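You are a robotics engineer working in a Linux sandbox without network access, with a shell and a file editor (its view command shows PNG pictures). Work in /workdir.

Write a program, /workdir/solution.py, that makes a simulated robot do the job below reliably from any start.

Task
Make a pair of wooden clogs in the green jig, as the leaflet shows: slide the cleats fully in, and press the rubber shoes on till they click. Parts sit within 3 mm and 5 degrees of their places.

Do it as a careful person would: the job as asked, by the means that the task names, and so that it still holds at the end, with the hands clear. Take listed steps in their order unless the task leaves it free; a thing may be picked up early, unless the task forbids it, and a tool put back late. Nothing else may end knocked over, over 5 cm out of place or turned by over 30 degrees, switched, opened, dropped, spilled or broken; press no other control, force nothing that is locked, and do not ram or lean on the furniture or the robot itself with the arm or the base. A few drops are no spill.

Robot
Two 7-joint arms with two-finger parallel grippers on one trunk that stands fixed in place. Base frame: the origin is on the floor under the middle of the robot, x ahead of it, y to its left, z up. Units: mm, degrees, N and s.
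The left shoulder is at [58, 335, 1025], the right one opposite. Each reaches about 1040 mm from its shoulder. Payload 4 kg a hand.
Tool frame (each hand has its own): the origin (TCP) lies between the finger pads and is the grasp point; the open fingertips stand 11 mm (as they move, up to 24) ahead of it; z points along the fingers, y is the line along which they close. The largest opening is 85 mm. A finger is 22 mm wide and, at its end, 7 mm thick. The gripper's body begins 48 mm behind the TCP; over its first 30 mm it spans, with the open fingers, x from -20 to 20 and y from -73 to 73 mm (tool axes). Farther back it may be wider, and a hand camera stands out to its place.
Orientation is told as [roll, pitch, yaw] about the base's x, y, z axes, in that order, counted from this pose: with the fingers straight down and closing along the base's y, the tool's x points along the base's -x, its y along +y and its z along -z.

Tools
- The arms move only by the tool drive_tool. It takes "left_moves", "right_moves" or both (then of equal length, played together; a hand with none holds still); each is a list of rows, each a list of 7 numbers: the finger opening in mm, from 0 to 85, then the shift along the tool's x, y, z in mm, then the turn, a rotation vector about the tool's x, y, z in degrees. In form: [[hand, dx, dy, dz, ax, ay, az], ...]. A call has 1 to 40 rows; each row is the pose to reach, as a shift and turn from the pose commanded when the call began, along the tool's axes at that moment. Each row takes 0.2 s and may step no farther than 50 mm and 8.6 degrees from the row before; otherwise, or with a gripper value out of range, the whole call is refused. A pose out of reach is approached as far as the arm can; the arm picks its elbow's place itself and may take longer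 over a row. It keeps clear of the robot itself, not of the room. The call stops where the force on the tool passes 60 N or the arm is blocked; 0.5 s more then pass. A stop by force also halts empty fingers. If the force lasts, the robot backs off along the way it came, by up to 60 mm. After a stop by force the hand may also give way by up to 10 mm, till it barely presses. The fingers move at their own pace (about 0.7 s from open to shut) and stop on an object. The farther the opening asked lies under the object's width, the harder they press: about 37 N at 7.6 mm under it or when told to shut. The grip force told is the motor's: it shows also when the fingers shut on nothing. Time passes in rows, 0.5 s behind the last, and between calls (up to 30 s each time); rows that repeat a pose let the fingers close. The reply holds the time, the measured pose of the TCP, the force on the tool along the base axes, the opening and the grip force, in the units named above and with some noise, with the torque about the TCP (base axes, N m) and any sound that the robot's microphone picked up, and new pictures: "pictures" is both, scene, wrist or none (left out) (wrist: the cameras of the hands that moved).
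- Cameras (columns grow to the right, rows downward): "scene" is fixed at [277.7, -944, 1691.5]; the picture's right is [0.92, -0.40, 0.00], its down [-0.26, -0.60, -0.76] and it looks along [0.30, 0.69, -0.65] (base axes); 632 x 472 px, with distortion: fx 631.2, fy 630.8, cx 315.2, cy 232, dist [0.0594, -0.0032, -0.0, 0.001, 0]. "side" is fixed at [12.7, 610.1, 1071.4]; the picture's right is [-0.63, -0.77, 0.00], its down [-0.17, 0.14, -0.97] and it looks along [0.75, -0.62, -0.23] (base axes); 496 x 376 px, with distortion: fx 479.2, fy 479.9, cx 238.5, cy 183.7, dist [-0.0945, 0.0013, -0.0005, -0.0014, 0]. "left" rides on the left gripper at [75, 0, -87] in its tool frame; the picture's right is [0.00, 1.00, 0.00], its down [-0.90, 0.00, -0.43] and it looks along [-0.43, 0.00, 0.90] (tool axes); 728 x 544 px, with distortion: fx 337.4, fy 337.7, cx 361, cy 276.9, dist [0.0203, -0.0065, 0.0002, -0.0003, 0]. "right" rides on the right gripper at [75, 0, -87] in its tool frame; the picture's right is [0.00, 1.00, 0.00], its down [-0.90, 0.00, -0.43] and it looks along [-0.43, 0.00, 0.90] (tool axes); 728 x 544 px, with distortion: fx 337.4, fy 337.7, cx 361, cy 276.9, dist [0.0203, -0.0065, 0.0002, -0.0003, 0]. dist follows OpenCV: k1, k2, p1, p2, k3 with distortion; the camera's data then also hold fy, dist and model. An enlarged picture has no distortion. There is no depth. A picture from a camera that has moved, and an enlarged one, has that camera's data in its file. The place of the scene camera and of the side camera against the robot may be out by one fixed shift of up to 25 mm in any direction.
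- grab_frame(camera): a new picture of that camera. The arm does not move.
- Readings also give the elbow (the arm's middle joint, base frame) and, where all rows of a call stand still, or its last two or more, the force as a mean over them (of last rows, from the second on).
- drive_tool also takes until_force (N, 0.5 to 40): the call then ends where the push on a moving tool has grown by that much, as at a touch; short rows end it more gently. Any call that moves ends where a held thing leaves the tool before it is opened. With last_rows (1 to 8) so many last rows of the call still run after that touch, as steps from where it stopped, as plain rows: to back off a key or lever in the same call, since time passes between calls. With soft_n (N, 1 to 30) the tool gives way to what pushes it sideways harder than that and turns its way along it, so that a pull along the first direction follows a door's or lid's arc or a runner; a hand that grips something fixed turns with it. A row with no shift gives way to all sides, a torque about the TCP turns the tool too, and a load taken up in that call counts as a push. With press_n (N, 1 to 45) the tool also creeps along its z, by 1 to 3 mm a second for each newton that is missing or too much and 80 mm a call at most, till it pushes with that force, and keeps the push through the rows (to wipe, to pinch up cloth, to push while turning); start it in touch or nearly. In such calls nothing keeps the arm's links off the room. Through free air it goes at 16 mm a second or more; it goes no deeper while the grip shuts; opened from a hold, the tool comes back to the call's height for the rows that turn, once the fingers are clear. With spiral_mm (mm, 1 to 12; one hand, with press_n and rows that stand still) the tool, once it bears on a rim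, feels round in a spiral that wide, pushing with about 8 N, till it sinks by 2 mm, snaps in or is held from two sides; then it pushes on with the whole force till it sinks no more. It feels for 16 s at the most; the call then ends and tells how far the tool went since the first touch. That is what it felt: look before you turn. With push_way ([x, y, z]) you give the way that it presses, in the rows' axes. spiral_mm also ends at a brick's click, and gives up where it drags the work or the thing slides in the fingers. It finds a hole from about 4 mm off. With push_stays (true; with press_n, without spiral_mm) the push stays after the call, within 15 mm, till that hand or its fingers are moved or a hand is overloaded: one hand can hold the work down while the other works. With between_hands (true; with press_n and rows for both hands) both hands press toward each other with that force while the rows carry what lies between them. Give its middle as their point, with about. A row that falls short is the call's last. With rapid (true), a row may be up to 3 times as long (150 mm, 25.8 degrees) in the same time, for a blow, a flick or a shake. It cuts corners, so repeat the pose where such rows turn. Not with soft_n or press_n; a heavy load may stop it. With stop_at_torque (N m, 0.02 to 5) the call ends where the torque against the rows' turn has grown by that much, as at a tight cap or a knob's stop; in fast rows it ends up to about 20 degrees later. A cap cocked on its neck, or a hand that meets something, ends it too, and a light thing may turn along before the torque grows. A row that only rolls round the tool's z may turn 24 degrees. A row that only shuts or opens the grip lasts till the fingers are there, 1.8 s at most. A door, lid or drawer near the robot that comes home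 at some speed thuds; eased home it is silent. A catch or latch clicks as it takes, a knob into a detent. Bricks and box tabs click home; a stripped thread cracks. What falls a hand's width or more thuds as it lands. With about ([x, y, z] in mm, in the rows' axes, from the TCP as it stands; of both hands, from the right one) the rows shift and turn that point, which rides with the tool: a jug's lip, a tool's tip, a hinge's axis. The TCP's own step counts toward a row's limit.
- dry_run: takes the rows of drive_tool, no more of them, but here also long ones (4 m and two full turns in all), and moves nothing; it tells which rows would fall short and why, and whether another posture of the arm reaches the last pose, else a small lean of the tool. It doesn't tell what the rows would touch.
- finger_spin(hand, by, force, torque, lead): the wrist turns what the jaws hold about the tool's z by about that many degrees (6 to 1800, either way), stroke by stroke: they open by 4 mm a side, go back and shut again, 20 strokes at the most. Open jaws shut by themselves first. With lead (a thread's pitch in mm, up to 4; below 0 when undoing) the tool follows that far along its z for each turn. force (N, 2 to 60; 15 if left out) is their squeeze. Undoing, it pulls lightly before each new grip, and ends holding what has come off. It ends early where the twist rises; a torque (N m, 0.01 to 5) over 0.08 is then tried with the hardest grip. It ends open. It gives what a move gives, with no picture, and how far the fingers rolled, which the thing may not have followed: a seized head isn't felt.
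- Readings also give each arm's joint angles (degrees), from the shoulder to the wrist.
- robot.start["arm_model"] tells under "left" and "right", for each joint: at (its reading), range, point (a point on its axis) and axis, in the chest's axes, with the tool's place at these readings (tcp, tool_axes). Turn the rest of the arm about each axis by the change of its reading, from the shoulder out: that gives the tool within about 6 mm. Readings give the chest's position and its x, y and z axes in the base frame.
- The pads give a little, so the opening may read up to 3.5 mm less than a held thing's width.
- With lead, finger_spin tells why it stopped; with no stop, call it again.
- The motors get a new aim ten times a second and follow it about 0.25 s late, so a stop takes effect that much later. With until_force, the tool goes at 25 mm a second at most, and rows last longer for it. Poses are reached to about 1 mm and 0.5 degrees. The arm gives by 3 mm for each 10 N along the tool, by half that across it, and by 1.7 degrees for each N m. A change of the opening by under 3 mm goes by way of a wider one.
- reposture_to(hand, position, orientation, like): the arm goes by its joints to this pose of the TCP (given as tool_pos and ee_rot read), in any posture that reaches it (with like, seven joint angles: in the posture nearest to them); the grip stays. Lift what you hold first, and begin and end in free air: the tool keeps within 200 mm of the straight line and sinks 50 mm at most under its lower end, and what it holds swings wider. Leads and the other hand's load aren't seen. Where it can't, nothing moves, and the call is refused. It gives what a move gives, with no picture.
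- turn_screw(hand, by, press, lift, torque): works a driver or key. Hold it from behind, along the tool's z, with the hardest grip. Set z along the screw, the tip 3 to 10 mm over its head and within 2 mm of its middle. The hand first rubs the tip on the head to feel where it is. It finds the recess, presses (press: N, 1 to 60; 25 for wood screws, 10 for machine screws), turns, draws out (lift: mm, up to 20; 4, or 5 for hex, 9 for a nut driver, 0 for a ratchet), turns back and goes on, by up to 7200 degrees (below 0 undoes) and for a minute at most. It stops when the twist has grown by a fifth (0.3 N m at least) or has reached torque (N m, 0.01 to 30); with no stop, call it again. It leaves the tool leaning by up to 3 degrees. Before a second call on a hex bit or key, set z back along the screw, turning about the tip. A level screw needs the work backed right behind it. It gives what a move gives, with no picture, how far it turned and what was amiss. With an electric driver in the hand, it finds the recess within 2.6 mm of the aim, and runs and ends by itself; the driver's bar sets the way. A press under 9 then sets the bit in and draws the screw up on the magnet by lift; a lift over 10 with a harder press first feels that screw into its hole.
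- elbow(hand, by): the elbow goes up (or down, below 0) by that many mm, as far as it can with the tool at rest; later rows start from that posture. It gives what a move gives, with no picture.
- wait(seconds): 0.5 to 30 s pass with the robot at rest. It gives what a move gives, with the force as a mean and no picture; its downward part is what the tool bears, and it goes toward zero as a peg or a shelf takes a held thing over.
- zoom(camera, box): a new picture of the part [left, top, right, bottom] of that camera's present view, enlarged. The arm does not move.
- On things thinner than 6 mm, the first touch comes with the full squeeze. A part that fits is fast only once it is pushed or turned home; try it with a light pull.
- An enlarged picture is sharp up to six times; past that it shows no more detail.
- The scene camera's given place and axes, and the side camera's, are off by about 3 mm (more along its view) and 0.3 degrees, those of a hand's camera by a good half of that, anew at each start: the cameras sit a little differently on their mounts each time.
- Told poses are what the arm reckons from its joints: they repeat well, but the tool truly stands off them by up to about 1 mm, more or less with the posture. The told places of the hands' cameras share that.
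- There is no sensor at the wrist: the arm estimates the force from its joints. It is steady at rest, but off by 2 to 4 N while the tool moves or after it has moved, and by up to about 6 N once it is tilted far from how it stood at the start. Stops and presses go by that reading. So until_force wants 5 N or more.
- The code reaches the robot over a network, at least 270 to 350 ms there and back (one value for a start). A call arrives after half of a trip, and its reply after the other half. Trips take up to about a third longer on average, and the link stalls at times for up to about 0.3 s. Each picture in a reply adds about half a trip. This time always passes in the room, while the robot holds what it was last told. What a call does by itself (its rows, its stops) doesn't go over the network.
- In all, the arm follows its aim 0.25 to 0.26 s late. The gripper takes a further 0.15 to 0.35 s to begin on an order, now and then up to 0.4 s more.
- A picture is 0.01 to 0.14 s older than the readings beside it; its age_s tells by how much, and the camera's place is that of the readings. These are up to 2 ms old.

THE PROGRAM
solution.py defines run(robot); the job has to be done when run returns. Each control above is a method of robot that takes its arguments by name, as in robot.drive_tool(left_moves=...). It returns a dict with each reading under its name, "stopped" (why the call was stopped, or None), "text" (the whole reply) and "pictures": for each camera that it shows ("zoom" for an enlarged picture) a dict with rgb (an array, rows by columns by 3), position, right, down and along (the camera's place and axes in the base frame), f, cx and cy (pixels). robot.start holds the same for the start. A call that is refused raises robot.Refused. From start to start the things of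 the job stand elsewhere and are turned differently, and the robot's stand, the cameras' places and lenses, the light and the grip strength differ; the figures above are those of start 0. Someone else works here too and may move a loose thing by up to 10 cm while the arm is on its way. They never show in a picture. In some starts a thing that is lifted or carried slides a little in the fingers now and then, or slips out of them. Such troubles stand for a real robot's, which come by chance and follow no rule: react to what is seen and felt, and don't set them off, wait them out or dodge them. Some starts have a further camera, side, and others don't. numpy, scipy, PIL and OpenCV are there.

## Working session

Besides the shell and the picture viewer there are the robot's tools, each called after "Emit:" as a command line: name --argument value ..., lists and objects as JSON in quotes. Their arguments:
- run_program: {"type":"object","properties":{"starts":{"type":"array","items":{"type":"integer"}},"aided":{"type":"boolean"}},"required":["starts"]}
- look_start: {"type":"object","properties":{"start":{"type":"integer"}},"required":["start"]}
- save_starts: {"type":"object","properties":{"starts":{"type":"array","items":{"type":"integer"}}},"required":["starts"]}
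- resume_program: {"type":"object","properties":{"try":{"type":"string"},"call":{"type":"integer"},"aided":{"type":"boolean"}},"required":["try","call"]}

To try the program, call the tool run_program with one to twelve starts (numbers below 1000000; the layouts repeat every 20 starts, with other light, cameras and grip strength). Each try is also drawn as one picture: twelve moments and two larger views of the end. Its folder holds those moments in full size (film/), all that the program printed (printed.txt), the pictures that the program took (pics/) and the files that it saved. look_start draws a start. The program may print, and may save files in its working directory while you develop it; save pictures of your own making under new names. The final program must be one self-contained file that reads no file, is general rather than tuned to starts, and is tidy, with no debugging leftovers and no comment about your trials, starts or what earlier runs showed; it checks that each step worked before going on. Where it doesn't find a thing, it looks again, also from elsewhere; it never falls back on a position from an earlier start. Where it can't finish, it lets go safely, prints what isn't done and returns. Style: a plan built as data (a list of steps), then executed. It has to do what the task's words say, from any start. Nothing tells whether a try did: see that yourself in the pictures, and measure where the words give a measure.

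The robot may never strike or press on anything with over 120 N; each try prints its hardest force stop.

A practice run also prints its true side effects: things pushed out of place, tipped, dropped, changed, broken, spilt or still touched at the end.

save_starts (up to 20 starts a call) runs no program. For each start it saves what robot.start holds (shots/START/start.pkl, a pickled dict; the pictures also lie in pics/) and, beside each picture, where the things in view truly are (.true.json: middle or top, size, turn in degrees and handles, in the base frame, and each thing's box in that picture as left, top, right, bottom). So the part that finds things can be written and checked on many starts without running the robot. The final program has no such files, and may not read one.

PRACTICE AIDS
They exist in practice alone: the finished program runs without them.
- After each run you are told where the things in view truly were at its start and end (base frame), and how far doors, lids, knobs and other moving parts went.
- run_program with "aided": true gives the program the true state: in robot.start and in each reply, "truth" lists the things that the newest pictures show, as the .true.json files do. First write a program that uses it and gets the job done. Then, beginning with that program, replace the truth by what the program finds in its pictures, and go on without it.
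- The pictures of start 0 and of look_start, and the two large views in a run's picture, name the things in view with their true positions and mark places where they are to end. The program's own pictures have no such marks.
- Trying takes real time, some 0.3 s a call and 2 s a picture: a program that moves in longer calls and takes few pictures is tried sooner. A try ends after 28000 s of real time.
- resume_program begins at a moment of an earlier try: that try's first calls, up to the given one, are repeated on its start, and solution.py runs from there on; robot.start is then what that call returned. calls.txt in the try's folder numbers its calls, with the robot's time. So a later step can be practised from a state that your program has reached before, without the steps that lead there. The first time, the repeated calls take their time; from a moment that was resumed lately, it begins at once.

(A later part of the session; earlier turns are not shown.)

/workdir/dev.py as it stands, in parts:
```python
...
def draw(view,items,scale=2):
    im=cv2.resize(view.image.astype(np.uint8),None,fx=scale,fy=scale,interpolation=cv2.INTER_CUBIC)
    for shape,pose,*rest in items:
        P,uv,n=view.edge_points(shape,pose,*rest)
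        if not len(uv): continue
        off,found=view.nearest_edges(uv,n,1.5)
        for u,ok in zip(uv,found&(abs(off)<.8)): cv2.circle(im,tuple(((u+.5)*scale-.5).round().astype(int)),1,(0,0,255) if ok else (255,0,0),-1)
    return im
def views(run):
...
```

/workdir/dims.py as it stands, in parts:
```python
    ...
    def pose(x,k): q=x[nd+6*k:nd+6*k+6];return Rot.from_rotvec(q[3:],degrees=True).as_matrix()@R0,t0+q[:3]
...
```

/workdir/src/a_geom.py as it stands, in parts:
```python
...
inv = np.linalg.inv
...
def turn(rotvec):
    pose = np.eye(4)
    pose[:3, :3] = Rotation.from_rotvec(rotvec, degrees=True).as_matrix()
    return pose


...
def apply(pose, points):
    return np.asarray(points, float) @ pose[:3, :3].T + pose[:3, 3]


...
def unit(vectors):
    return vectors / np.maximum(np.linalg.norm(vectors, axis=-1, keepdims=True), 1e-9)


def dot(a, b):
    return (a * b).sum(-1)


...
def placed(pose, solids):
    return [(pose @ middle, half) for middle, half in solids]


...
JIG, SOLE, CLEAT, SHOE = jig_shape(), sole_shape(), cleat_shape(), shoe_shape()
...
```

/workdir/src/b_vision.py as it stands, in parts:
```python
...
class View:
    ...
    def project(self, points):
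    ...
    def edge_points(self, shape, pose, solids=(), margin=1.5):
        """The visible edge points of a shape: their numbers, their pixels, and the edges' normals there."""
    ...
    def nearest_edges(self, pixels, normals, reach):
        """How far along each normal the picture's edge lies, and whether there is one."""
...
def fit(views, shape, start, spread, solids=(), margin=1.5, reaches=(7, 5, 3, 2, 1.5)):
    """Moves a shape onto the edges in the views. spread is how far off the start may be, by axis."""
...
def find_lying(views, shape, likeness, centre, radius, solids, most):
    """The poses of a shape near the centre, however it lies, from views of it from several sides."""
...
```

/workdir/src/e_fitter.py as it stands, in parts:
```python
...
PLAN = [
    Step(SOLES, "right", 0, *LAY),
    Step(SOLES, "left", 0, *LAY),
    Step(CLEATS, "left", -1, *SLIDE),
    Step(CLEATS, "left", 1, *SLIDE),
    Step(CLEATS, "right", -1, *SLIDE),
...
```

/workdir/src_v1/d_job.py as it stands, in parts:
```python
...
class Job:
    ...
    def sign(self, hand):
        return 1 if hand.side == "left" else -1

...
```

```bash
cd /workdir && grep -n -E 'TROUBLE|=====' runs/015_start10[4-9]/printed.txt | grep TROUBLE; sed -n '/===== right near shoe/,$p' runs/015_start104/printed.txt | cut -c1-240 | head -110
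```

```text
runs/015_start104/printed.txt:67:[94] TROUBLE the cleat does not enter its groove
runs/015_start104/printed.txt:148:[189] TROUBLE the part slipped out of the fingers
runs/015_start104/printed.txt:170:[219] TROUBLE the shoe does not go over its cleat
runs/015_start104/printed.txt:178:[228] TROUBLE the shoe does not go over its cleat
runs/015_start104/printed.txt:186:[234] TROUBLE the shoe does not go over its cleat
runs/015_start104/printed.txt:209:[261] TROUBLE the shoe does not go over its cleat
runs/015_start104/printed.txt:223:[275] TROUBLE the shoe does not sit in its place
runs/015_start104/printed.txt:243:[297] TROUBLE the shoe does not go over its cleat
runs/015_start104/printed.txt:257:[309] TROUBLE the shoe does not sit in its place
runs/015_start104/printed.txt:275:[333] TROUBLE the shoe does not go over its cleat
runs/015_start104/printed.txt:295:[361] TROUBLE the shoe does not go over its cleat
runs/015_start104/printed.txt:303:[367] TROUBLE the shoe does not go over its cleat
runs/015_start104/printed.txt:311:[373] TROUBLE the shoe does not go over its cleat
runs/015_start105/printed.txt:15:[27] TROUBLE the sole rests on a stop
runs/015_start106/printed.txt:54:[76] TROUBLE no cleat stands ready on the board
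runs/015_start107/printed.txt:23:[38] TROUBLE no sole stands ready on the board
runs/015_start107/printed.txt:114:[137] TROUBLE no cleat stands ready on the board
runs/015_start107/printed.txt:169:[194] TROUBLE the part slipped out of the fingers
runs/015_start108/printed.txt:97:[131] TROUBLE no cleat stands ready on the board
runs/015_start109/printed.txt:15:[27] TROUBLE the sole rests on a stop
runs/015_start109/printed.txt:22:[33] TROUBLE the sole rests on a stop
[163] ===== right near shoe
[164] detect shoe [(800.5, -323.1, 747.6, -19.0, 1.0, 146, True), (740.8, -302.6, 747.9, -19.0, 1.0, 146, True), (739.4, -307.3, 747.4, -18.9, 0.67, 146, False)]
[166] detect shoe [(799.5, -322.9, 747.9, -19.1, 0.93, 141, True), (739.6, -302.2, 747.2, -19.0, 1.0, 141, True)]
[168] detect shoe [(799.6, -322.7, 747.3, -19.0, 0.95, 141, True), (740.2, -302.3, 748.0, -18.9, 0.93, 141, True)]
[170] take 75.6 76.0 [ 0.57  0.01 -0.41 -0.02  0.1   0.06] lean 15
[172]   in hand [ 0.19 -0.01  0.17 -0.05  0.   -0.12] 0.8 141
[172]   jig [706.85 -20.26 738.52  -0.11  -0.06  -0.  ] 0.91 171
[172]   measure cleat [-45.47 -47.13  34.61   0.    -0.01  -0.23] 0.9 180
[174] ready [-0.35 -0.31 11.22] [ 0.2  0.4 -2. ]
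[175] press [ 0.27 -0.17 -0.08] [-0.3 -0.6  1.5] False
[176] NOTE ['heard: snap']
[176] press [-0.23  0.07 -1.07] [-1.6 -2.1 10.1] True
[180]   jig [707.1  -20.15 738.31  -0.09  -0.01   0.01] 0.92 323
[180]   measure shoe [-45.72 -47.03  57.5    0.08  -0.9   -0.11] 1.0 141
[180] ACCEPT? [-0.25 -0.1  -1.3   0.91] 1.4
[181] ===== right far shoe
[182] detect shoe [(741.1, -302.6, 748.1, -19.0, 1.0, 146, True)]
[184] detect shoe [(740.6, -302.4, 747.4, -19.1, 0.93, 141, True)]
[186] detect shoe [(740.1, -302.2, 747.3, -18.9, 0.94, 141, True)]
[188] take 75.6 76.0 [ 0.07 -0.4  -0.18  0.1  -0.   -0.02] lean 15
[189] NOTE ['stopped in row 13 (right hand): the held thing left the tool; the commanded pose is now the measured one']
right far shoe: the part slipped out of the fingers
[189] TROUBLE the part slipped out of the fingers
[197]   jig [707.09 -20.37 738.51  -0.08  -0.12  -0.01] 0.98 390
[197]   lying [867.1  -69.34 791.32] top [ 0.22  0.15 -0.96] 0.27 111 -37 False
[197]   lying [707.44 -67.59 786.69] top [ 0.01 -0.03 -1.  ] 0.99 87 85 True
[197]   lying [ 876.94 -199.61  776.7 ] top [0.98 0.02 0.18] 0.58 54 0 False
[197]   lying [753.32 -67.47 789.8 ] top [ 0.02 -0.01  1.  ] 0.83 166 146 True
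[197]   lying [754.57   1.36 800.55] top [ 0.23  0.59 -0.77] 0.41 279 -9 True
[197]   lying [ 709.15 -236.47  753.13] top [ 0.05  0.01 -1.  ] 0.82 453 293 False
[197]   lying [661.96 -67.27 803.13] top [ 0.02 -0.   -1.  ] 0.93 334 302 True
[197]   lying [ 709.31 -236.54  752.75] top [-0.06 -0.01  1.  ] 0.81 452 286 True
[197]   lying [ 708.83 -236.32  754.04] top [ 0.06 -0.02 -1.  ] 0.87 468 334 True
[203]   lying [ 707.95 -236.23  754.69] top [-0.01  0.    1.  ] 0.96 411 387 False
[203]   lying [ 707.95 -236.22  754.69] top [-0.01  0.    1.  ] 0.96 411 387 True
[203] retrieve [ 708.04 -236.24  748.19    0.      0.    159.71] 0 11 floor 747.5
[206] take 75.6 76.0 [ 0.09 -0.17 -0.05 -0.   -0.    0.  ] lean 15
[209]   in hand [-0.22  0.08 -0.77 -0.04  0.   -0.06] 0.8 141
[209]   jig [706.64 -20.12 738.35  -0.02   0.07  -0.05] 0.86 223
[209]   measure cleat [ 46.57 -46.98  34.58   0.     0.     0.04] 0.88 180
[216] ready [-0.33  0.12 10.33] [-1.1  0.8 -3.4]
[217] press [ 1.88 -0.12  8.46] [-2.2  0.   7.8] False
[218] press [ 1.25 -0.48  7.38] [-0.4 -0.9 14.2] False
right far shoe: the shoe does not go over its cleat
[219] TROUBLE the shoe does not go over its cleat
[221]   in hand [-0.28  0.03 -1.59 -0.07  0.   -0.1 ] 0.83 141
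[221]   jig [706.57 -20.16 738.53  -0.05   0.09  -0.09] 0.86 226
[221]   measure cleat [ 46.75 -47.1   34.55   0.    -0.     0.02] 0.86 180
[225] ready [ 0.97 -0.06 10.99] [ 1.4  1.4 -1.1]
[226] press [ 2.66 -0.44  5.92] [0.  1.1 7.8] False
[227] press [ 3.15 -0.84  5.64] [ 0.8  1.4 14.4] False
right far shoe: the shoe does not go over its cleat
[228] TROUBLE the shoe does not go over its cleat
[230]   in hand [-0.05  0.02 -0.11 -0.04  0.   -0.01] 0.81 141
[230]   jig [706.74 -20.39 738.5   -0.08   0.07  -0.03] 0.88 225
[230]   measure cleat [ 46.72 -47.    34.56   0.     0.     0.2 ] 0.85 180
[231] ready [-0.61  0.09 10.85] [1.2 0.2 0.2]
[232] press [ 0.89 -0.93  5.78] [-0.5 -0.3  8.6] False
[233] press [ 1.18 -1.36  5.5 ] [ 0.7  0.8 16.2] False
right far shoe: the shoe does not go over its cleat
[234] TROUBLE the shoe does not go over its cleat
[236] set down [-0.17  0.27 -1.16  0.23  0.01  0.22] [ 0.7  1.6 -0.6]
[245]   jig [707.49 -20.14 739.16  -0.07  -0.13  -0.03] 0.97 376
[245]   lying [862.3  -66.58 795.72] top [ 0.13  0.22 -0.97] 0.31 116 -28 False
[245]   lying [707.56 -67.37 772.02] top [ 0.   -0.01  1.  ] 0.99 282 276 True
[245]   lying [ 866.06 -199.8   791.87] top [ 0.86  0.5  -0.12] 0.43 43 -9 False
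[245]   lying [753.56 -67.24 789.97] top [ 0.05 -0.   -1.  ] 0.86 288 224 True
[245]   lying [750.81  -0.72 803.17] top [-0.87  0.26 -0.41] 0.35 295 -53 True
[245]   lying [ 709.49 -236.53  753.37] top [-0.04 -0.01  1.  ] 0.87 416 304 False
[245]   lying [661.99 -67.27 804.26] top [ 0.03  0.   -1.  ] 0.9 364 300 True
[245]   lying [ 709.5  -236.53  753.36] top [-0.04 -0.01  1.  ] 0.88 416 304 True
[245]   lying [ 709.32 -236.39  753.84] top [ 0.03  0.01 -1.  ] 0.86 468 306 True
[251]   lying [ 708.2  -236.51  755.06] top [-0.01  0.    1.  ] 0.97 411 389 False
[251]   lying [ 708.72 -237.1   764.66] top [ 0.75 -0.27 -0.61] 0.47 714 86 False
[251] retrieve [ 708.29 -236.51  748.56    0.      0.    160.09] 0 11 floor 748.2
[254] take 75.6 76.0 [ 0.3   0.02 -0.33  0.1  -0.   -0.01] lean 15
[257]   in hand [-0.93 -0.32 -3.32 -0.07  0.01 -0.18] 0.76 141
[257]   jig [706.66 -20.26 738.11  -0.09   0.07   0.06] 0.92 224
[257]   measure cleat [ 46.71 -46.93  34.52   0.    -0.01   0.18] 0.86 180
[258] ready [ 0.03 -0.34 10.9 ] [ 1.4  2.1 -1.9]
[259] press [ 1.53 -0.46  5.61] [1.6 1.4 7.3] False
[260] press [ 2.19 -1.09  5.43] [ 0.8  0.7 13.2] False
right far shoe: the shoe does not go over its cleat
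[261] TROUBLE the shoe does not go over its cleat
[263]   in hand [ 0.02 -0.01  0.06 -0.02  0.01 -0.03] 0.79 141
[263]   jig [706.72 -20.59 738.42  -0.07   0.05  -0.01] 0.91 222
[263]   measure cleat [ 46.84 -46.98  34.48   0.    -0.01  -0.01] 0.86 180
[266] ready [ 1.33  0.27 11.27] [ 2.8  2.5 -3.7]
[267] press [2.97 0.04 5.59] [-0.3  1.2  7.2] False
[268] press [ 3.02 -0.46  5.2 ] [ 0.6  0.3 13.9] False
[269] press [ 3.28 -0.66  3.11] [ 1.  -0.5 18.4] False
[270] press [ 2.89 -0.71 -5.09] [ 2.8  0.1 16.5] False
[271] press [  2.89  -1.42 -11.89] [ 4.1  1.3 14.9] False
[275]   jig [706.9  -20.32 738.83  -0.09   0.01  -0.01] 0.92 199
[275]   measure shoe [ 49.44 -46.4   62.11  -0.04  -1.68   0.5 ] 0.91 141
[275] ACCEPT? [ 2.59 -0.58  3.43  1.75] 1.4
right far shoe: the shoe does not sit in its place
[275] TROUBLE the shoe does not sit in its place
[281]   jig [707.41 -20.37 738.03  -0.03  -0.08  -0.07] 0.96 381
[281]   lying [869.99 -83.9  775.49] top [-0.06  0.5  -0.86] 0.22 116 -38 False
[281]   lying [714.58 -29.91 794.31] top [-0.05 -0.02 -1.  ] 0.5 98 20 False
[281]   lying [ 857.5  -194.43  786.8 ] top [0.9  0.01 0.43] 0.8 201 135 False
[281]   lying [757.33   7.86 794.87] top [ 0.36 -0.08 -0.93] 0.55 334 84 True
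[281]   lying [663.43 -10.7  799.87] top [-0.1   0.48 -0.87] 0.51 248 10 False
[281]   lying [757.69 -66.16 811.67] top [ 0.04 -0.01 -1.  ] 0.95 439 407 False
[281]   lying [661.99 -67.6  803.49] top [ 0.03 -0.   -1.  ] 0.95 354 328 True
[281]   lying [757.69 -66.17 811.66] top [ 0.04 -0.01 -1.  ] 0.95 438 408 True
[287]   lying [757.5  -65.7  811.74] top [-0.  0.  1.] 0.9 416 368 False
[287] retrieve [ 757.52  -65.73  805.24   -0.     -0.   -179.67] 0 10 floor 747.0
[290] take 75.6 76.0 [ 0.25  0.15 -0.21  0.25  0.1  -0.16] lean 18
```

```bash
cd /workdir && ls runs/015_start104 | grep -E '^v(19|20)' ; python3 mont.py /tmp/m.png 3 runs/015_start104/v203_*close.jpg runs/015_start104/v209_*.jpg runs/015_start104/v186_*.jpg runs/015_start104/v172_*.jpg; cat mont.py
```

```text
v197_45_survey.jpg
v197_46_survey.jpg
v197_47_survey.jpg
v203_48_close.jpg
v203_49_close.jpg
v203_50_close.jpg
v209_51_observe.jpg
import sys
from PIL import Image
out=sys.argv[1]; n=int(sys.argv[2]); fs=sys.argv[3:]
ims=[Image.open(f) for f in fs]
w=max(i.width for i in ims);h=max(i.height for i in ims)
W=Image.new('RGB',(n*w,((len(ims)+n-1)//n)*h))
for k,i in enumerate(ims): W.paste(i,((k%n)*w,(k//n)*h))
W.save(out)
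```

View /tmp/m.png

```text
read_image /tmp/m.png failed: ret.returncode=1, ret.stderr=b'convert: the picture is 4368x2176 pixels; each side may be at most 4096\n'
```

```bash
cd /workdir && cat > mont.py <<'E'
import sys
from PIL import Image
out=sys.argv[1]; n=int(sys.argv[2]); fs=sys.argv[3:]
ims=[Image.open(f).convert('RGB') for f in fs]
w=min(i.width for i in ims)
w=min(w,1800//n)
ims=[i.resize((w,round(i.height*w/i.width)),Image.LANCZOS) for i in ims]
h=max(i.height for i in ims)
W=Image.new('RGB',(n*w,((len(ims)+n-1)//n)*h))
for k,i in enumerate(ims): W.paste(i,((k%n)*w,(k//n)*h))
W.save(out)
E
python3 mont.py /tmp/m.png 3 runs/015_start104/v203_*close.jpg runs/015_start104/v209_*.jpg runs/015_start104/v186_*.jpg runs/015_start104/v172_*.jpg
```

```text
(no output)
```

View /tmp/m.png

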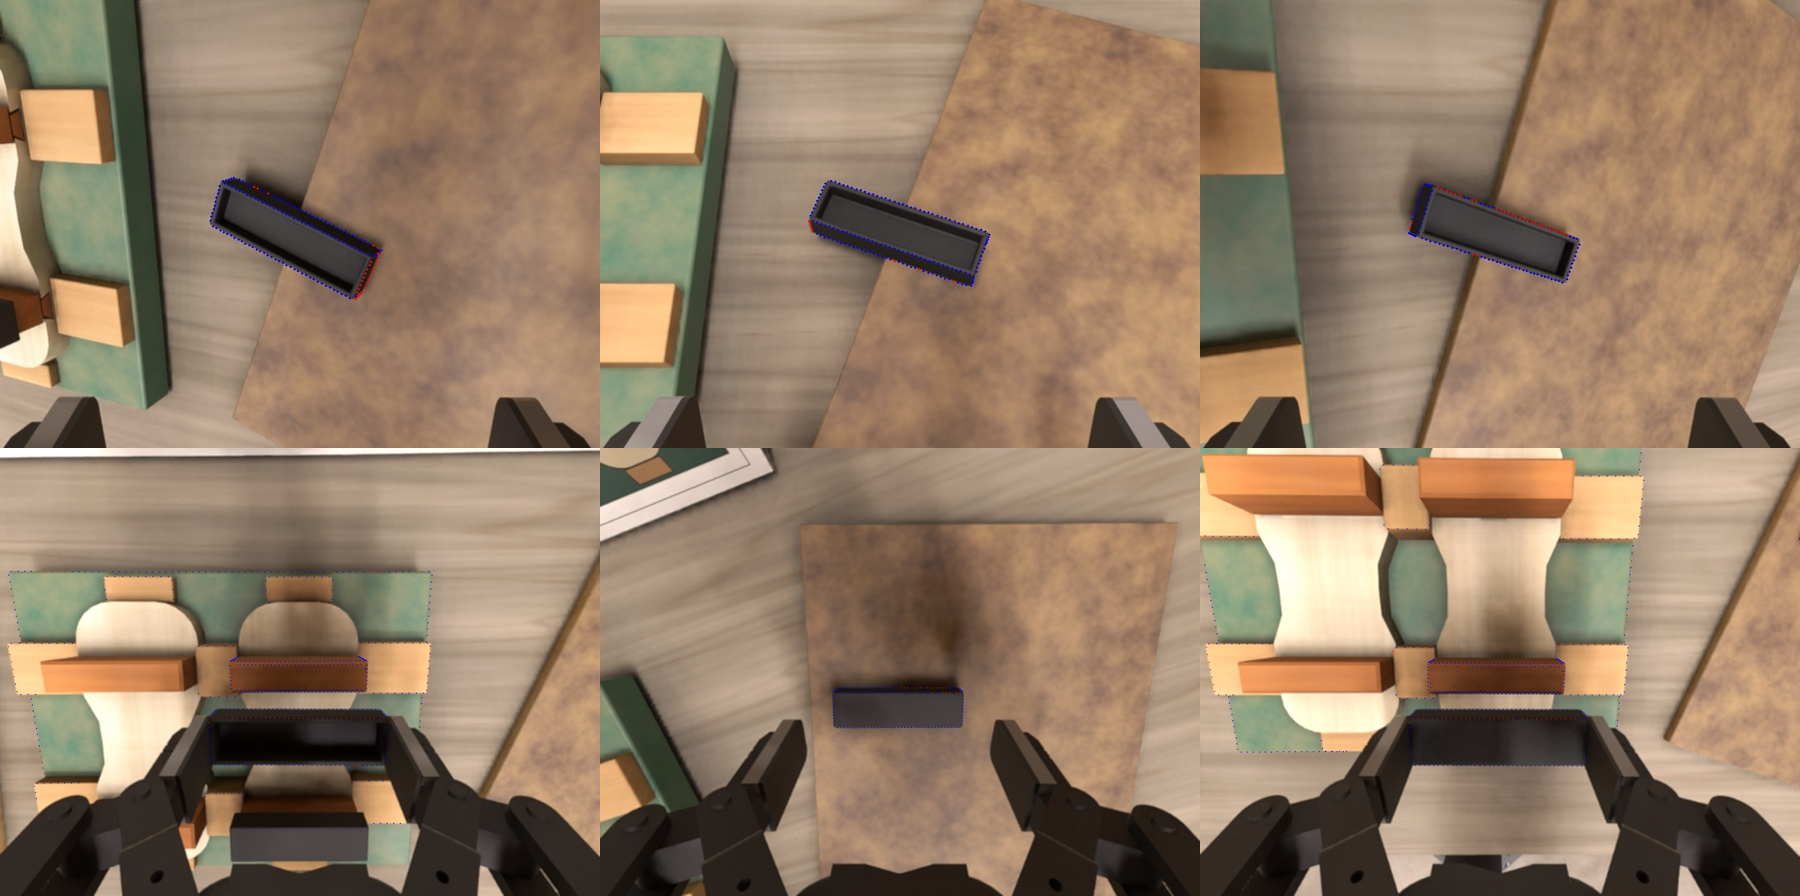

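```bash
cd /workdir && cat > t14.py <<'E'
from dev import *
vs=views('015_start104')
print([k for k in vs if 190<k<260])
for ks in ([199,201,203],[247,249,251],[283,285,287]):
    V=[vs[k] for k in ks]
    d=V[0].d; J=d['jig']
    solids=placed(J,JIG.solids)+[s for i,p in d['fitted'].items() for s in placed(J@p,PLAN[i].kind.shape.solids)]
    mid=np.array([708,-236,J[2,3]]) if ks[0]<280 else np.array([757,-66,J[2,3]])
    p=find_lying(V,SHOE,shoe_likeness,mid,55,solids,1)[0]
    ims=[]
    for roll in (0,180):
        q=p@SHOE.middle@turn(Y*roll)@inv(SHOE.middle)
        q=fit(V,SHOE,q,(8,8,8,15,15,15),solids,-0.3,1.6*np.array([9,7,5,4,3,2])).pose
        for v in V:
            f=fit([v],SHOE,q,(.7,.7,.7,1,1,1),solids,-.3,(3.2,2.4,1.5))
            keep,px,n=v.edge_points(SHOE,f.pose,solids,-.3)
            off,found=v.nearest_edges(px,n,1.5); ok=found&(abs(off)<.8)
            print(ks,roll,q[:3,2],round(f.support,2),f.count,f.evidence,'faint',SHOE.faint[keep].sum(),ok[SHOE.faint[keep]].sum())
            c=v.project(f.pose[:3,3][None])[0]*3
            im=draw(v,[(SHOE,f.pose,solids,-.3)],3)
            x,y=int(c[0]),int(c[1]); ims.append(im[max(y-250,0):y+250,max(x-400,0):x+400])
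    if ks[0]==199:
        Image.fromarray(np.vstack([np.hstack([ims[i],ims[i+3]]) for i in range(3)])).save('/tmp/m.png')
E
python3 t14.py
```

```text
[193, 195, 197, 199, 201, 203, 209, 221, 230, 241, 243, 245, 247, 249, 251, 257]
[199, 201, 203] 0 [-0.01  0.    1.  ] 0.94 156 142 faint 0 0
[199, 201, 203] 0 [-0.01  0.    1.  ] 1.0 141 141 faint 0 0
[199, 201, 203] 0 [-0.01  0.    1.  ] 0.95 114 104 faint 0 0
[199, 201, 203] 180 [ 0.02 -0.   -1.  ] 0.76 238 122 faint 82 30
[199, 201, 203] 180 [ 0.02 -0.   -1.  ] 0.74 223 89 faint 82 18
[199, 201, 203] 180 [ 0.02 -0.   -1.  ] 0.81 196 148 faint 82 69
[247, 249, 251] 0 [-0.01  0.    1.  ] 0.93 156 140 faint 0 0
[247, 249, 251] 0 [-0.01  0.    1.  ] 1.0 141 141 faint 0 0
[247, 249, 251] 0 [-0.01  0.    1.  ] 0.96 114 104 faint 0 0
[247, 249, 251] 180 [ 0.02 -0.   -1.  ] 0.72 238 104 faint 82 26
[247, 249, 251] 180 [ 0.02 -0.   -1.  ] 0.77 238 106 faint 82 22
[247, 249, 251] 180 [ 0.02 -0.   -1.  ] 0.8 196 144 faint 82 70
[283, 285, 287] 0 [-0.  0.  1.] 0.94 119 105 faint 0 0
[283, 285, 287] 0 [-0.  0.  1.] 0.83 141 119 faint 0 0
[283, 285, 287] 0 [-0.  0.  1.] 0.95 156 144 faint 0 0
[283, 285, 287] 180 [ 0.02 -0.   -1.  ] 0.77 238 124 faint 82 41
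[283, 285, 287] 180 [ 0.02 -0.   -1.  ] 0.58 223 65 faint 82 13
[283, 285, 287] 180 [ 0.02 -0.   -1.  ] 0.66 238 66 faint 82 3
```

View /tmp/m.png

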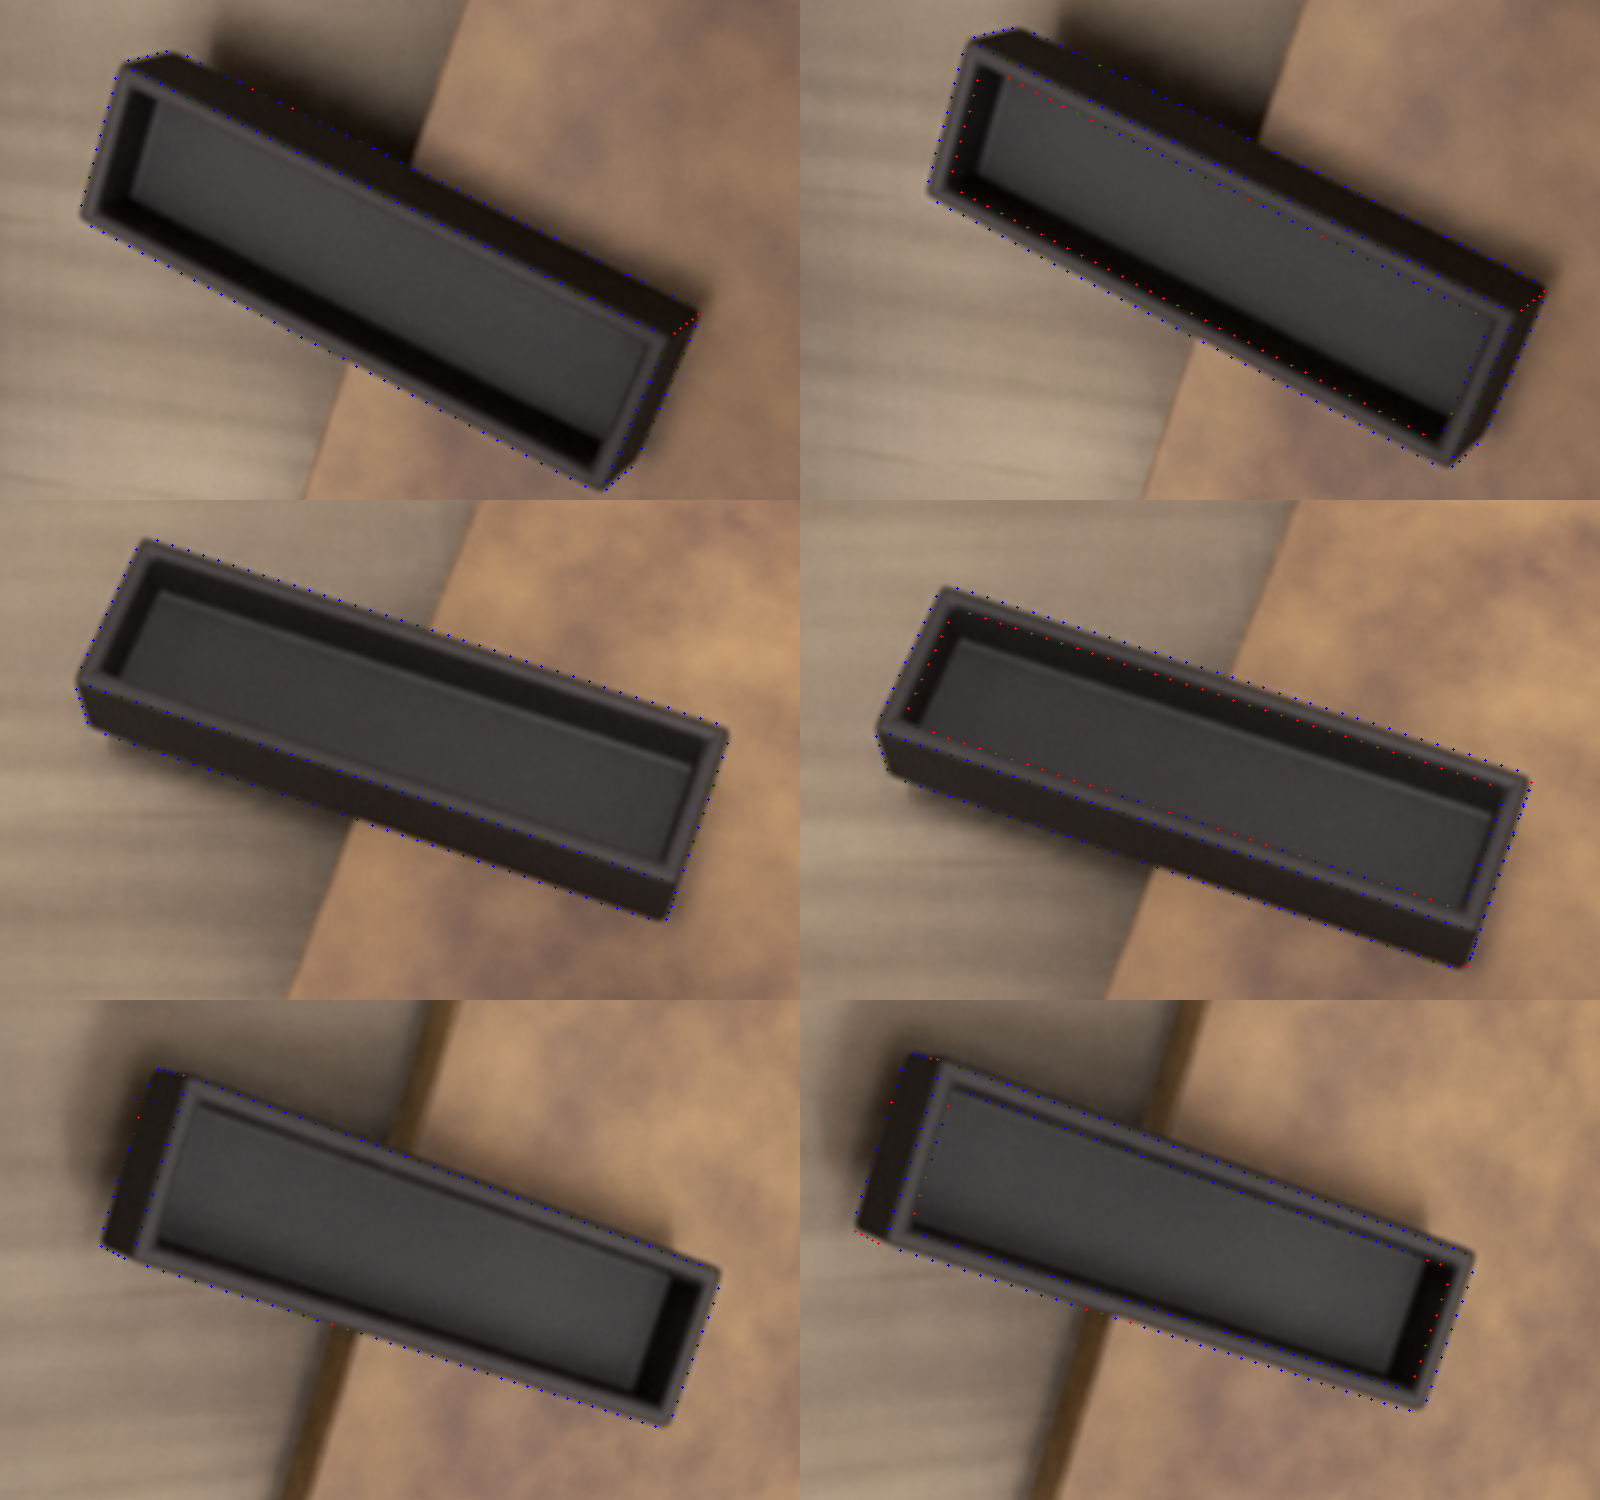

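```bash
cd /workdir && cat > t15.py <<'E'
from dev import *
vs=views('015_start104')
res={}
for ks in ([199,201,203],[247,249,251],[283,285,287]):
    V=[vs[k] for k in ks]
    d=V[0].d; J=d['jig']
    solids=placed(J,JIG.solids)+[s for i,p in d['fitted'].items() for s in placed(J@p,PLAN[i].kind.shape.solids)]
    mid=np.array([708,-236,J[2,3]]) if ks[0]<280 else np.array([757,-66,J[2,3]])
    p=find_lying(V,SHOE,shoe_likeness,mid,55,solids,1)[0]
    for v in V:
        f=fit([v],SHOE,p,(.7,.7,.7,1,1,1),solids,-.3,(3.2,2.4,1.5)).pose
        row=[]
        for z in (13,):
          for (a,b) in (((8.5,-30),(8.5,30)),((-8.5,-30),(-8.5,30)),((-6,35.5),(6,35.5)),((-6,-35.5),(6,-35.5))):
            P=np.c_[np.linspace(a,b,20),np.full(20,z)]
            out=np.array([np.sign(a[0]),0,0]) if a[0]==b[0] else np.array([0,np.sign(a[1]),0])
            px=v.project(apply(f,P)); n=v.project(apply(f,P+out))-px
            along=unit(px[-1]-px[0]); nn=np.tile(along[::-1]*(1,-1),(20,1)); s=dot(n,nn)
            off,found=v.nearest_edges(px,nn,2.5)
            row.append(f'{np.median((off/s)[found]) if found.any() else np.nan:5.2f}({found.sum():2d})')
        print(ks,row, unit(v.eye-f[:3,3])@f[:3,:3])
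E
python3 t15.py
for r in 105 109; do sed -n '/===== right sole/,/===== left near/p' runs/015_start$r/printed.txt | cut -c1-200 | grep -v detect; done
for r in 106 107 108; do echo "--- $r"; grep -B5 -A1 'TROUBLE no' runs/015_start$r/printed.txt | cut -c1-330; done; grep -B16 -A16 'TROUBLE the cleat' runs/015_start104/printed.txt | cut -c1-200
```

```text
[199, 201, 203] [' 0.01(20)', '-0.02(20)', '-0.04(20)', ' 0.05(20)'] [-0.35  0.31  0.88]
[199, 201, 203] [' 0.55(20)', '-0.16(20)', '-0.03(20)', ' 0.07(20)'] [0.4  0.15 0.9 ]
[199, 201, 203] ['-0.09(20)', ' 0.42(20)', ' 0.07(20)', ' 0.28(20)'] [-0.   -0.44  0.9 ]
[247, 249, 251] [' 0.03(20)', ' 0.60(20)', '-0.02(20)', ' 0.02(20)'] [-0.35  0.31  0.88]
[247, 249, 251] [' 0.60(20)', '-0.16(20)', '-0.01(20)', ' 0.03(20)'] [0.4  0.15 0.9 ]
[247, 249, 251] ['-0.10(20)', ' 0.40(20)', ' 0.03(20)', ' 0.02(20)'] [-0.   -0.44  0.9 ]
[283, 285, 287] ['-0.01(20)', ' 0.55(20)', ' 0.01(20)', ' 0.02(20)'] [-0.15  0.42  0.9 ]
[283, 285, 287] [' 0.52(20)', '-0.04(20)', ' 0.03(20)', '-0.04(20)'] [0.44 0.01 0.9 ]
[283, 285, 287] [' 0.40(20)', '-0.07(20)', '-0.03(20)', ' 0.71(20)'] [ 0.2  -0.41  0.89]
[14] ===== right sole
[21] take 56.0 55.6 [ 0.67 -0.47 -0.22 -0.2   0.   -0.  ] lean 15
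[23]   in hand [-0.27  0.   -0.36  0.23 -0.01  0.04] 0.9 193
[23]   jig [706.3  -19.97 738.38   0.09   0.08   0.  ] 0.78 184
[25] push -0.5 [ 0.2  -0.1  13.75] [ 0.7 -0.9 -0.6]
[26] down [ 0.43 -0.67  4.48] [ 0.3 -1.3  0.9]
right sole: the sole rests on a stop
[27] TROUBLE the sole rests on a stop
[29]   in hand [-0.33  0.1  -1.25  0.07 -0.01  0.  ] 0.56 195
[29]   turned? [ 0.29  0.01  0.16 -0.04 -1.72 -0.07] 0.88 195
[29]   jig [706.44 -19.78 737.67   0.17   0.08  -0.03] 0.75 170
[34] push -0.5 [ 0.31 -0.19 13.09] [ 0.2 -0.3 -0.7]
[35] down [ 0.42 -0.17  1.8 ] [ 0.1 -0.2  0.2]
[39]   jig [706.26 -19.62 737.89   0.15   0.09  -0.02] 0.74 258
[39]   measure sole [  0.65 -47.73  25.33   0.12   0.07   0.15] 1.0 218
[39] ACCEPT? [0.65 0.13 1.33 0.2 ] 1.4
[40] ===== left sole
[47] take 56.0 55.6 [0.04 0.15 0.3  0.08 0.1  0.07] lean 15
[49]   in hand [ 0.26  0.02 -0.59 -0.04  0.02  0.02] 0.91 193
[49]   jig [705.28 -20.56 738.58   0.03   0.22   0.07] 0.73 174
[55] push -0.5 [ 0.65 -0.14 13.87] [ 1.7  0.8 -4.1]
[56] down [ 0.39 -0.6   0.28] [ 0.2 -0.8  2.8]
[60]   jig [706.18 -20.02 738.4    0.05   0.15   0.03] 0.84 242
[60]   measure sole [-0.55 47.   24.67 -0.09  0.01  0.  ] 1.0 218
[60] ACCEPT? [-0.55 -0.6   0.67  0.09] 1.4
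[61] ===== left near cleat
[14] ===== right sole
[21] take 55.9 55.6 [ 0.89  0.02 -0.22 -0.06  0.   -0.15] lean 15
[23]   in hand [ 0.06  0.01 -0.01  0.06  0.03 -0.14] 0.93 191
[23]   jig [706.28 -19.11 739.16   0.07   0.01   0.09] 0.92 179
[25] push -0.5 [-0.05 -0.38 14.34] [ 0.4 -2.6  0.5]
[26] down [ 0.44 -0.6   4.15] [ 0.  -0.8  1.8]
right sole: the sole rests on a stop
[27] TROUBLE the sole rests on a stop
[29]   in hand [-0.15  0.03 -1.26  0.03 -0.02  0.06] 0.65 191
[29]   turned? [ 0.28 -0.02 -0.01  0.04 -1.83  0.06] 0.92 193
[29]   jig [705.88 -19.23 739.08   0.04   0.03   0.13] 0.89 167
[31] push -0.5 [ 0.06 -0.72 14.3 ] [ 1.2 -2.   1.3]
[32] down [ 1.17 -0.77  5.03] [-0.5 -1.5  2.6]
right sole: the sole rests on a stop
[33] TROUBLE the sole rests on a stop
[35]   in hand [-0.28  0.05 -1.34  0.01 -0.02  0.03] 0.69 193
[35]   turned? [ 0.26  0.06 -0.01  0.08 -1.72 -0.06] 0.94 193
[35]   jig [706.28 -18.76 739.26   0.08  -0.01   0.03] 0.9 179
[40] push -0.5 [-0.55 -0.6  14.18] [ 0.5 -1.1  0.7]
[41] down [-0.58 -0.29  0.87] [-0.6 -1.   6.3]
[45]   jig [706.02 -18.66 739.05   0.05   0.05   0.13] 0.89 256
[45]   measure sole [ -0.44 -47.08  24.81  -0.03   0.03  -0.05] 1.0 218
[45] ACCEPT? [-0.44 -0.52  0.81  0.07] 1.4
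[46] ===== left sole
[53] take 55.9 55.6 [ 0.53  0.24 -0.06  0.02 -0.2  -0.06] lean 15
[55]   in hand [ 0.26  0.   -0.06  0.07  0.   -0.1 ] 0.89 193
[55]   jig [706.38 -20.44 737.5   -0.01   0.11  -0.1 ] 0.8 162
[58] push -0.5 [ 0.2  -0.46 13.75] [-0.2  0.7 -0.6]
[59] down [ 0.96 -0.36  1.86] [ 0.  -0.2  1.1]
[63]   jig [706.69 -20.3  737.76  -0.09   0.09  -0.06] 0.75 236
[63]   measure sole [ 0.84 47.42 25.74  0.22  0.01 -0.04] 1.0 218
[63] ACCEPT? [ 0.84 -0.18  1.74  0.22] 1.4
[64] ===== left near cleat
--- 106
[74]   measure cleat [-46.27  47.08  34.92  -0.07  -0.05  -0.07] 0.85 214
[74] ACCEPT? [-0.04 -0.    0.15  0.11] 1.4
[75] ===== left far cleat
[76] detect cleat [(621.3, 238.9, 746.4, -13.3, 0.71, 104, False)]
left far cleat: no cleat stands ready on the board
[76] TROUBLE no cleat stands ready on the board
[82]   jig [707.52 -19.95 737.85   0.08  -0.04   0.09] 0.98 401
--- 107
[32] detect sole [(672.7, 313.5, 748.6, 5.2, 1.0, 218, True)]
[34] detect sole [(672.6, 313.4, 748.3, 5.2, 1.0, 218, True)]
[36] detect sole [(652.0, 291.5, 748.2, 4.7, 1.0, 195, True)]
[38] detect sole [(652.0, 291.8, 748.4, 4.9, 1.0, 205, False)]
left sole: no sole stands ready on the board
[38] TROUBLE no sole stands ready on the board
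[44]   jig [707.26 -19.67 737.62   0.1   -0.08   0.1 ] 1.0 432
--
[135]   measure cleat [-45.56 -46.9   34.78   0.12  -0.05   0.07] 0.79 214
[135] ACCEPT? [-0.14  0.04 -0.09  0.23] 1.4
[136] ===== right far cleat
[137] detect cleat [(632.5, -264.2, 746.4, -4.5, 0.7, 115, False)]
right far cleat: no cleat stands ready on the board
[137] TROUBLE no cleat stands ready on the board
[143]   jig [707.56 -20.92 738.92  -0.11  -0.15  -0.1 ] 0.97 391
--- 108
[127] ACCEPT? [-0.52  0.12 -0.4   0.27] 1.4
[128] ===== right far cleat
[129] detect cleat [(675.0, -266.8, 745.9, -9.8, 0.83, 115, True), (672.2, -281.4, 747.6, -9.2, 0.68, 115, False), (676.5, -256.5, 747.8, -9.8, 0.69, 115, False)]
[131] detect cleat [(673.8, -267.6, 745.3, -9.8, 0.69, 104, False)]
right far cleat: no cleat stands ready on the board
[131] TROUBLE no cleat stands ready on the board
[137]   jig [707.06 -18.82 739.79   0.09  -0.14   0.04] 0.97 391
[75] detect cleat [(598.4, 227.9, 747.5, -6.4, 0.79, 115, True), (597.3, 216.8, 747.4, -5.0, 0.76, 115, False)]
[77] detect cleat [(599.0, 227.5, 749.3, -5.9, 0.9, 104, True), (597.5, 214.4, 748.5, -5.9, 0.75, 104, False)]
[79] detect cleat [(598.7, 227.7, 748.9, -5.6, 0.96, 242, True), (598.0, 217.0, 750.4, -5.6, 0.7, 242, False)]
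[81] take 70.0 70.0 [ 0.12 -0.2  -0.53 -0.03  0.4  -0.2 ] lean 18
[83]   in hand [ 0.3   0.39  0.64 -0.08 -0.02 -0.06] 0.83 246
[83]   jig [706.94 -20.52 738.85   0.03  -0.04   0.  ] 0.98 128
[83]   measure sole [ 0.6  46.92 24.65  0.01  0.01 -0.06] 0.99 103
[85] down [ 0.78 74.12  1.11] [-1.5  1.1  6.1]
[87]   in hand [-0.27 -0.37 -0.82  0.05 -0.03 -0.05] 0.79 246
[87]   jig [706.96 -20.3  739.21  -0.01  -0.01  -0.2 ] 0.98 120
[87]   measure sole [ 0.51 46.78 24.47  0.01  0.02 -0.04] 0.99 92
[87]   resting [-0.16 -0.38 -1.1   0.08 -0.48 -0.1 ] 0.88 246
[92] ready [-0.08 74.66 -0.19] [-1.6  0.8  1.2]
[93] push 65 [ 1.08 69.88  0.21] [-2.8  5.5  2.7]
[94] push 76 [ 0.82 74.91  0.11] [-1.5 -0.4  1.5]
left far cleat: the cleat does not enter its groove
[94] TROUBLE the cleat does not enter its groove
[96]   in hand [-0.01  0.01  0.01  0.03 -0.01  0.  ] 0.88 246
[96]   jig [706.72 -20.35 739.24   0.04  -0.02  -0.1 ] 0.94 129
[96]   measure sole [ 0.6  46.78 24.35  0.    0.   -0.03] 0.99 99
[99] down [ 2.05 73.88 -0.1 ] [-1.1  1.2  3.8]
[101]   in hand [-0.03  0.01 -0.01  0.04 -0.01  0.03] 0.83 246
[101]   jig [706.92 -20.23 739.11   0.02  -0.02  -0.06] 0.95 115
[101]   measure sole [ 0.52 46.76 24.39  0.   -0.   -0.07] 1.0 90
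[101]   resting [ 0.01  0.02 -0.05  0.07 -0.12  0.02] 0.84 246
[102] ready [ 0.71 73.92 -0.04] [-0.4  1.7  2.3]
[103] push 65 [ 0.27 67.09 -0.14] [-0.8  1.4  3.1]
[104] push 57 [ 0.29 57.18 -0.03] [-2.2  2.3  2.7]
[105] push 4 [ 0.31  4.02 -0.01] [-1.9  1.2  1.8]
[106] push -4 [0.36 0.   0.09] [-3.6  4.1  4.4]
[110]   jig [707.04 -20.6  739.2    0.05   0.02  -0.06] 0.93 199
[110]   measure cleat [46.65 47.12 34.91 -0.03  0.11  0.24] 0.92 205
[110] ACCEPT? [0.13 0.42 0.53 0.34] 1.4
```

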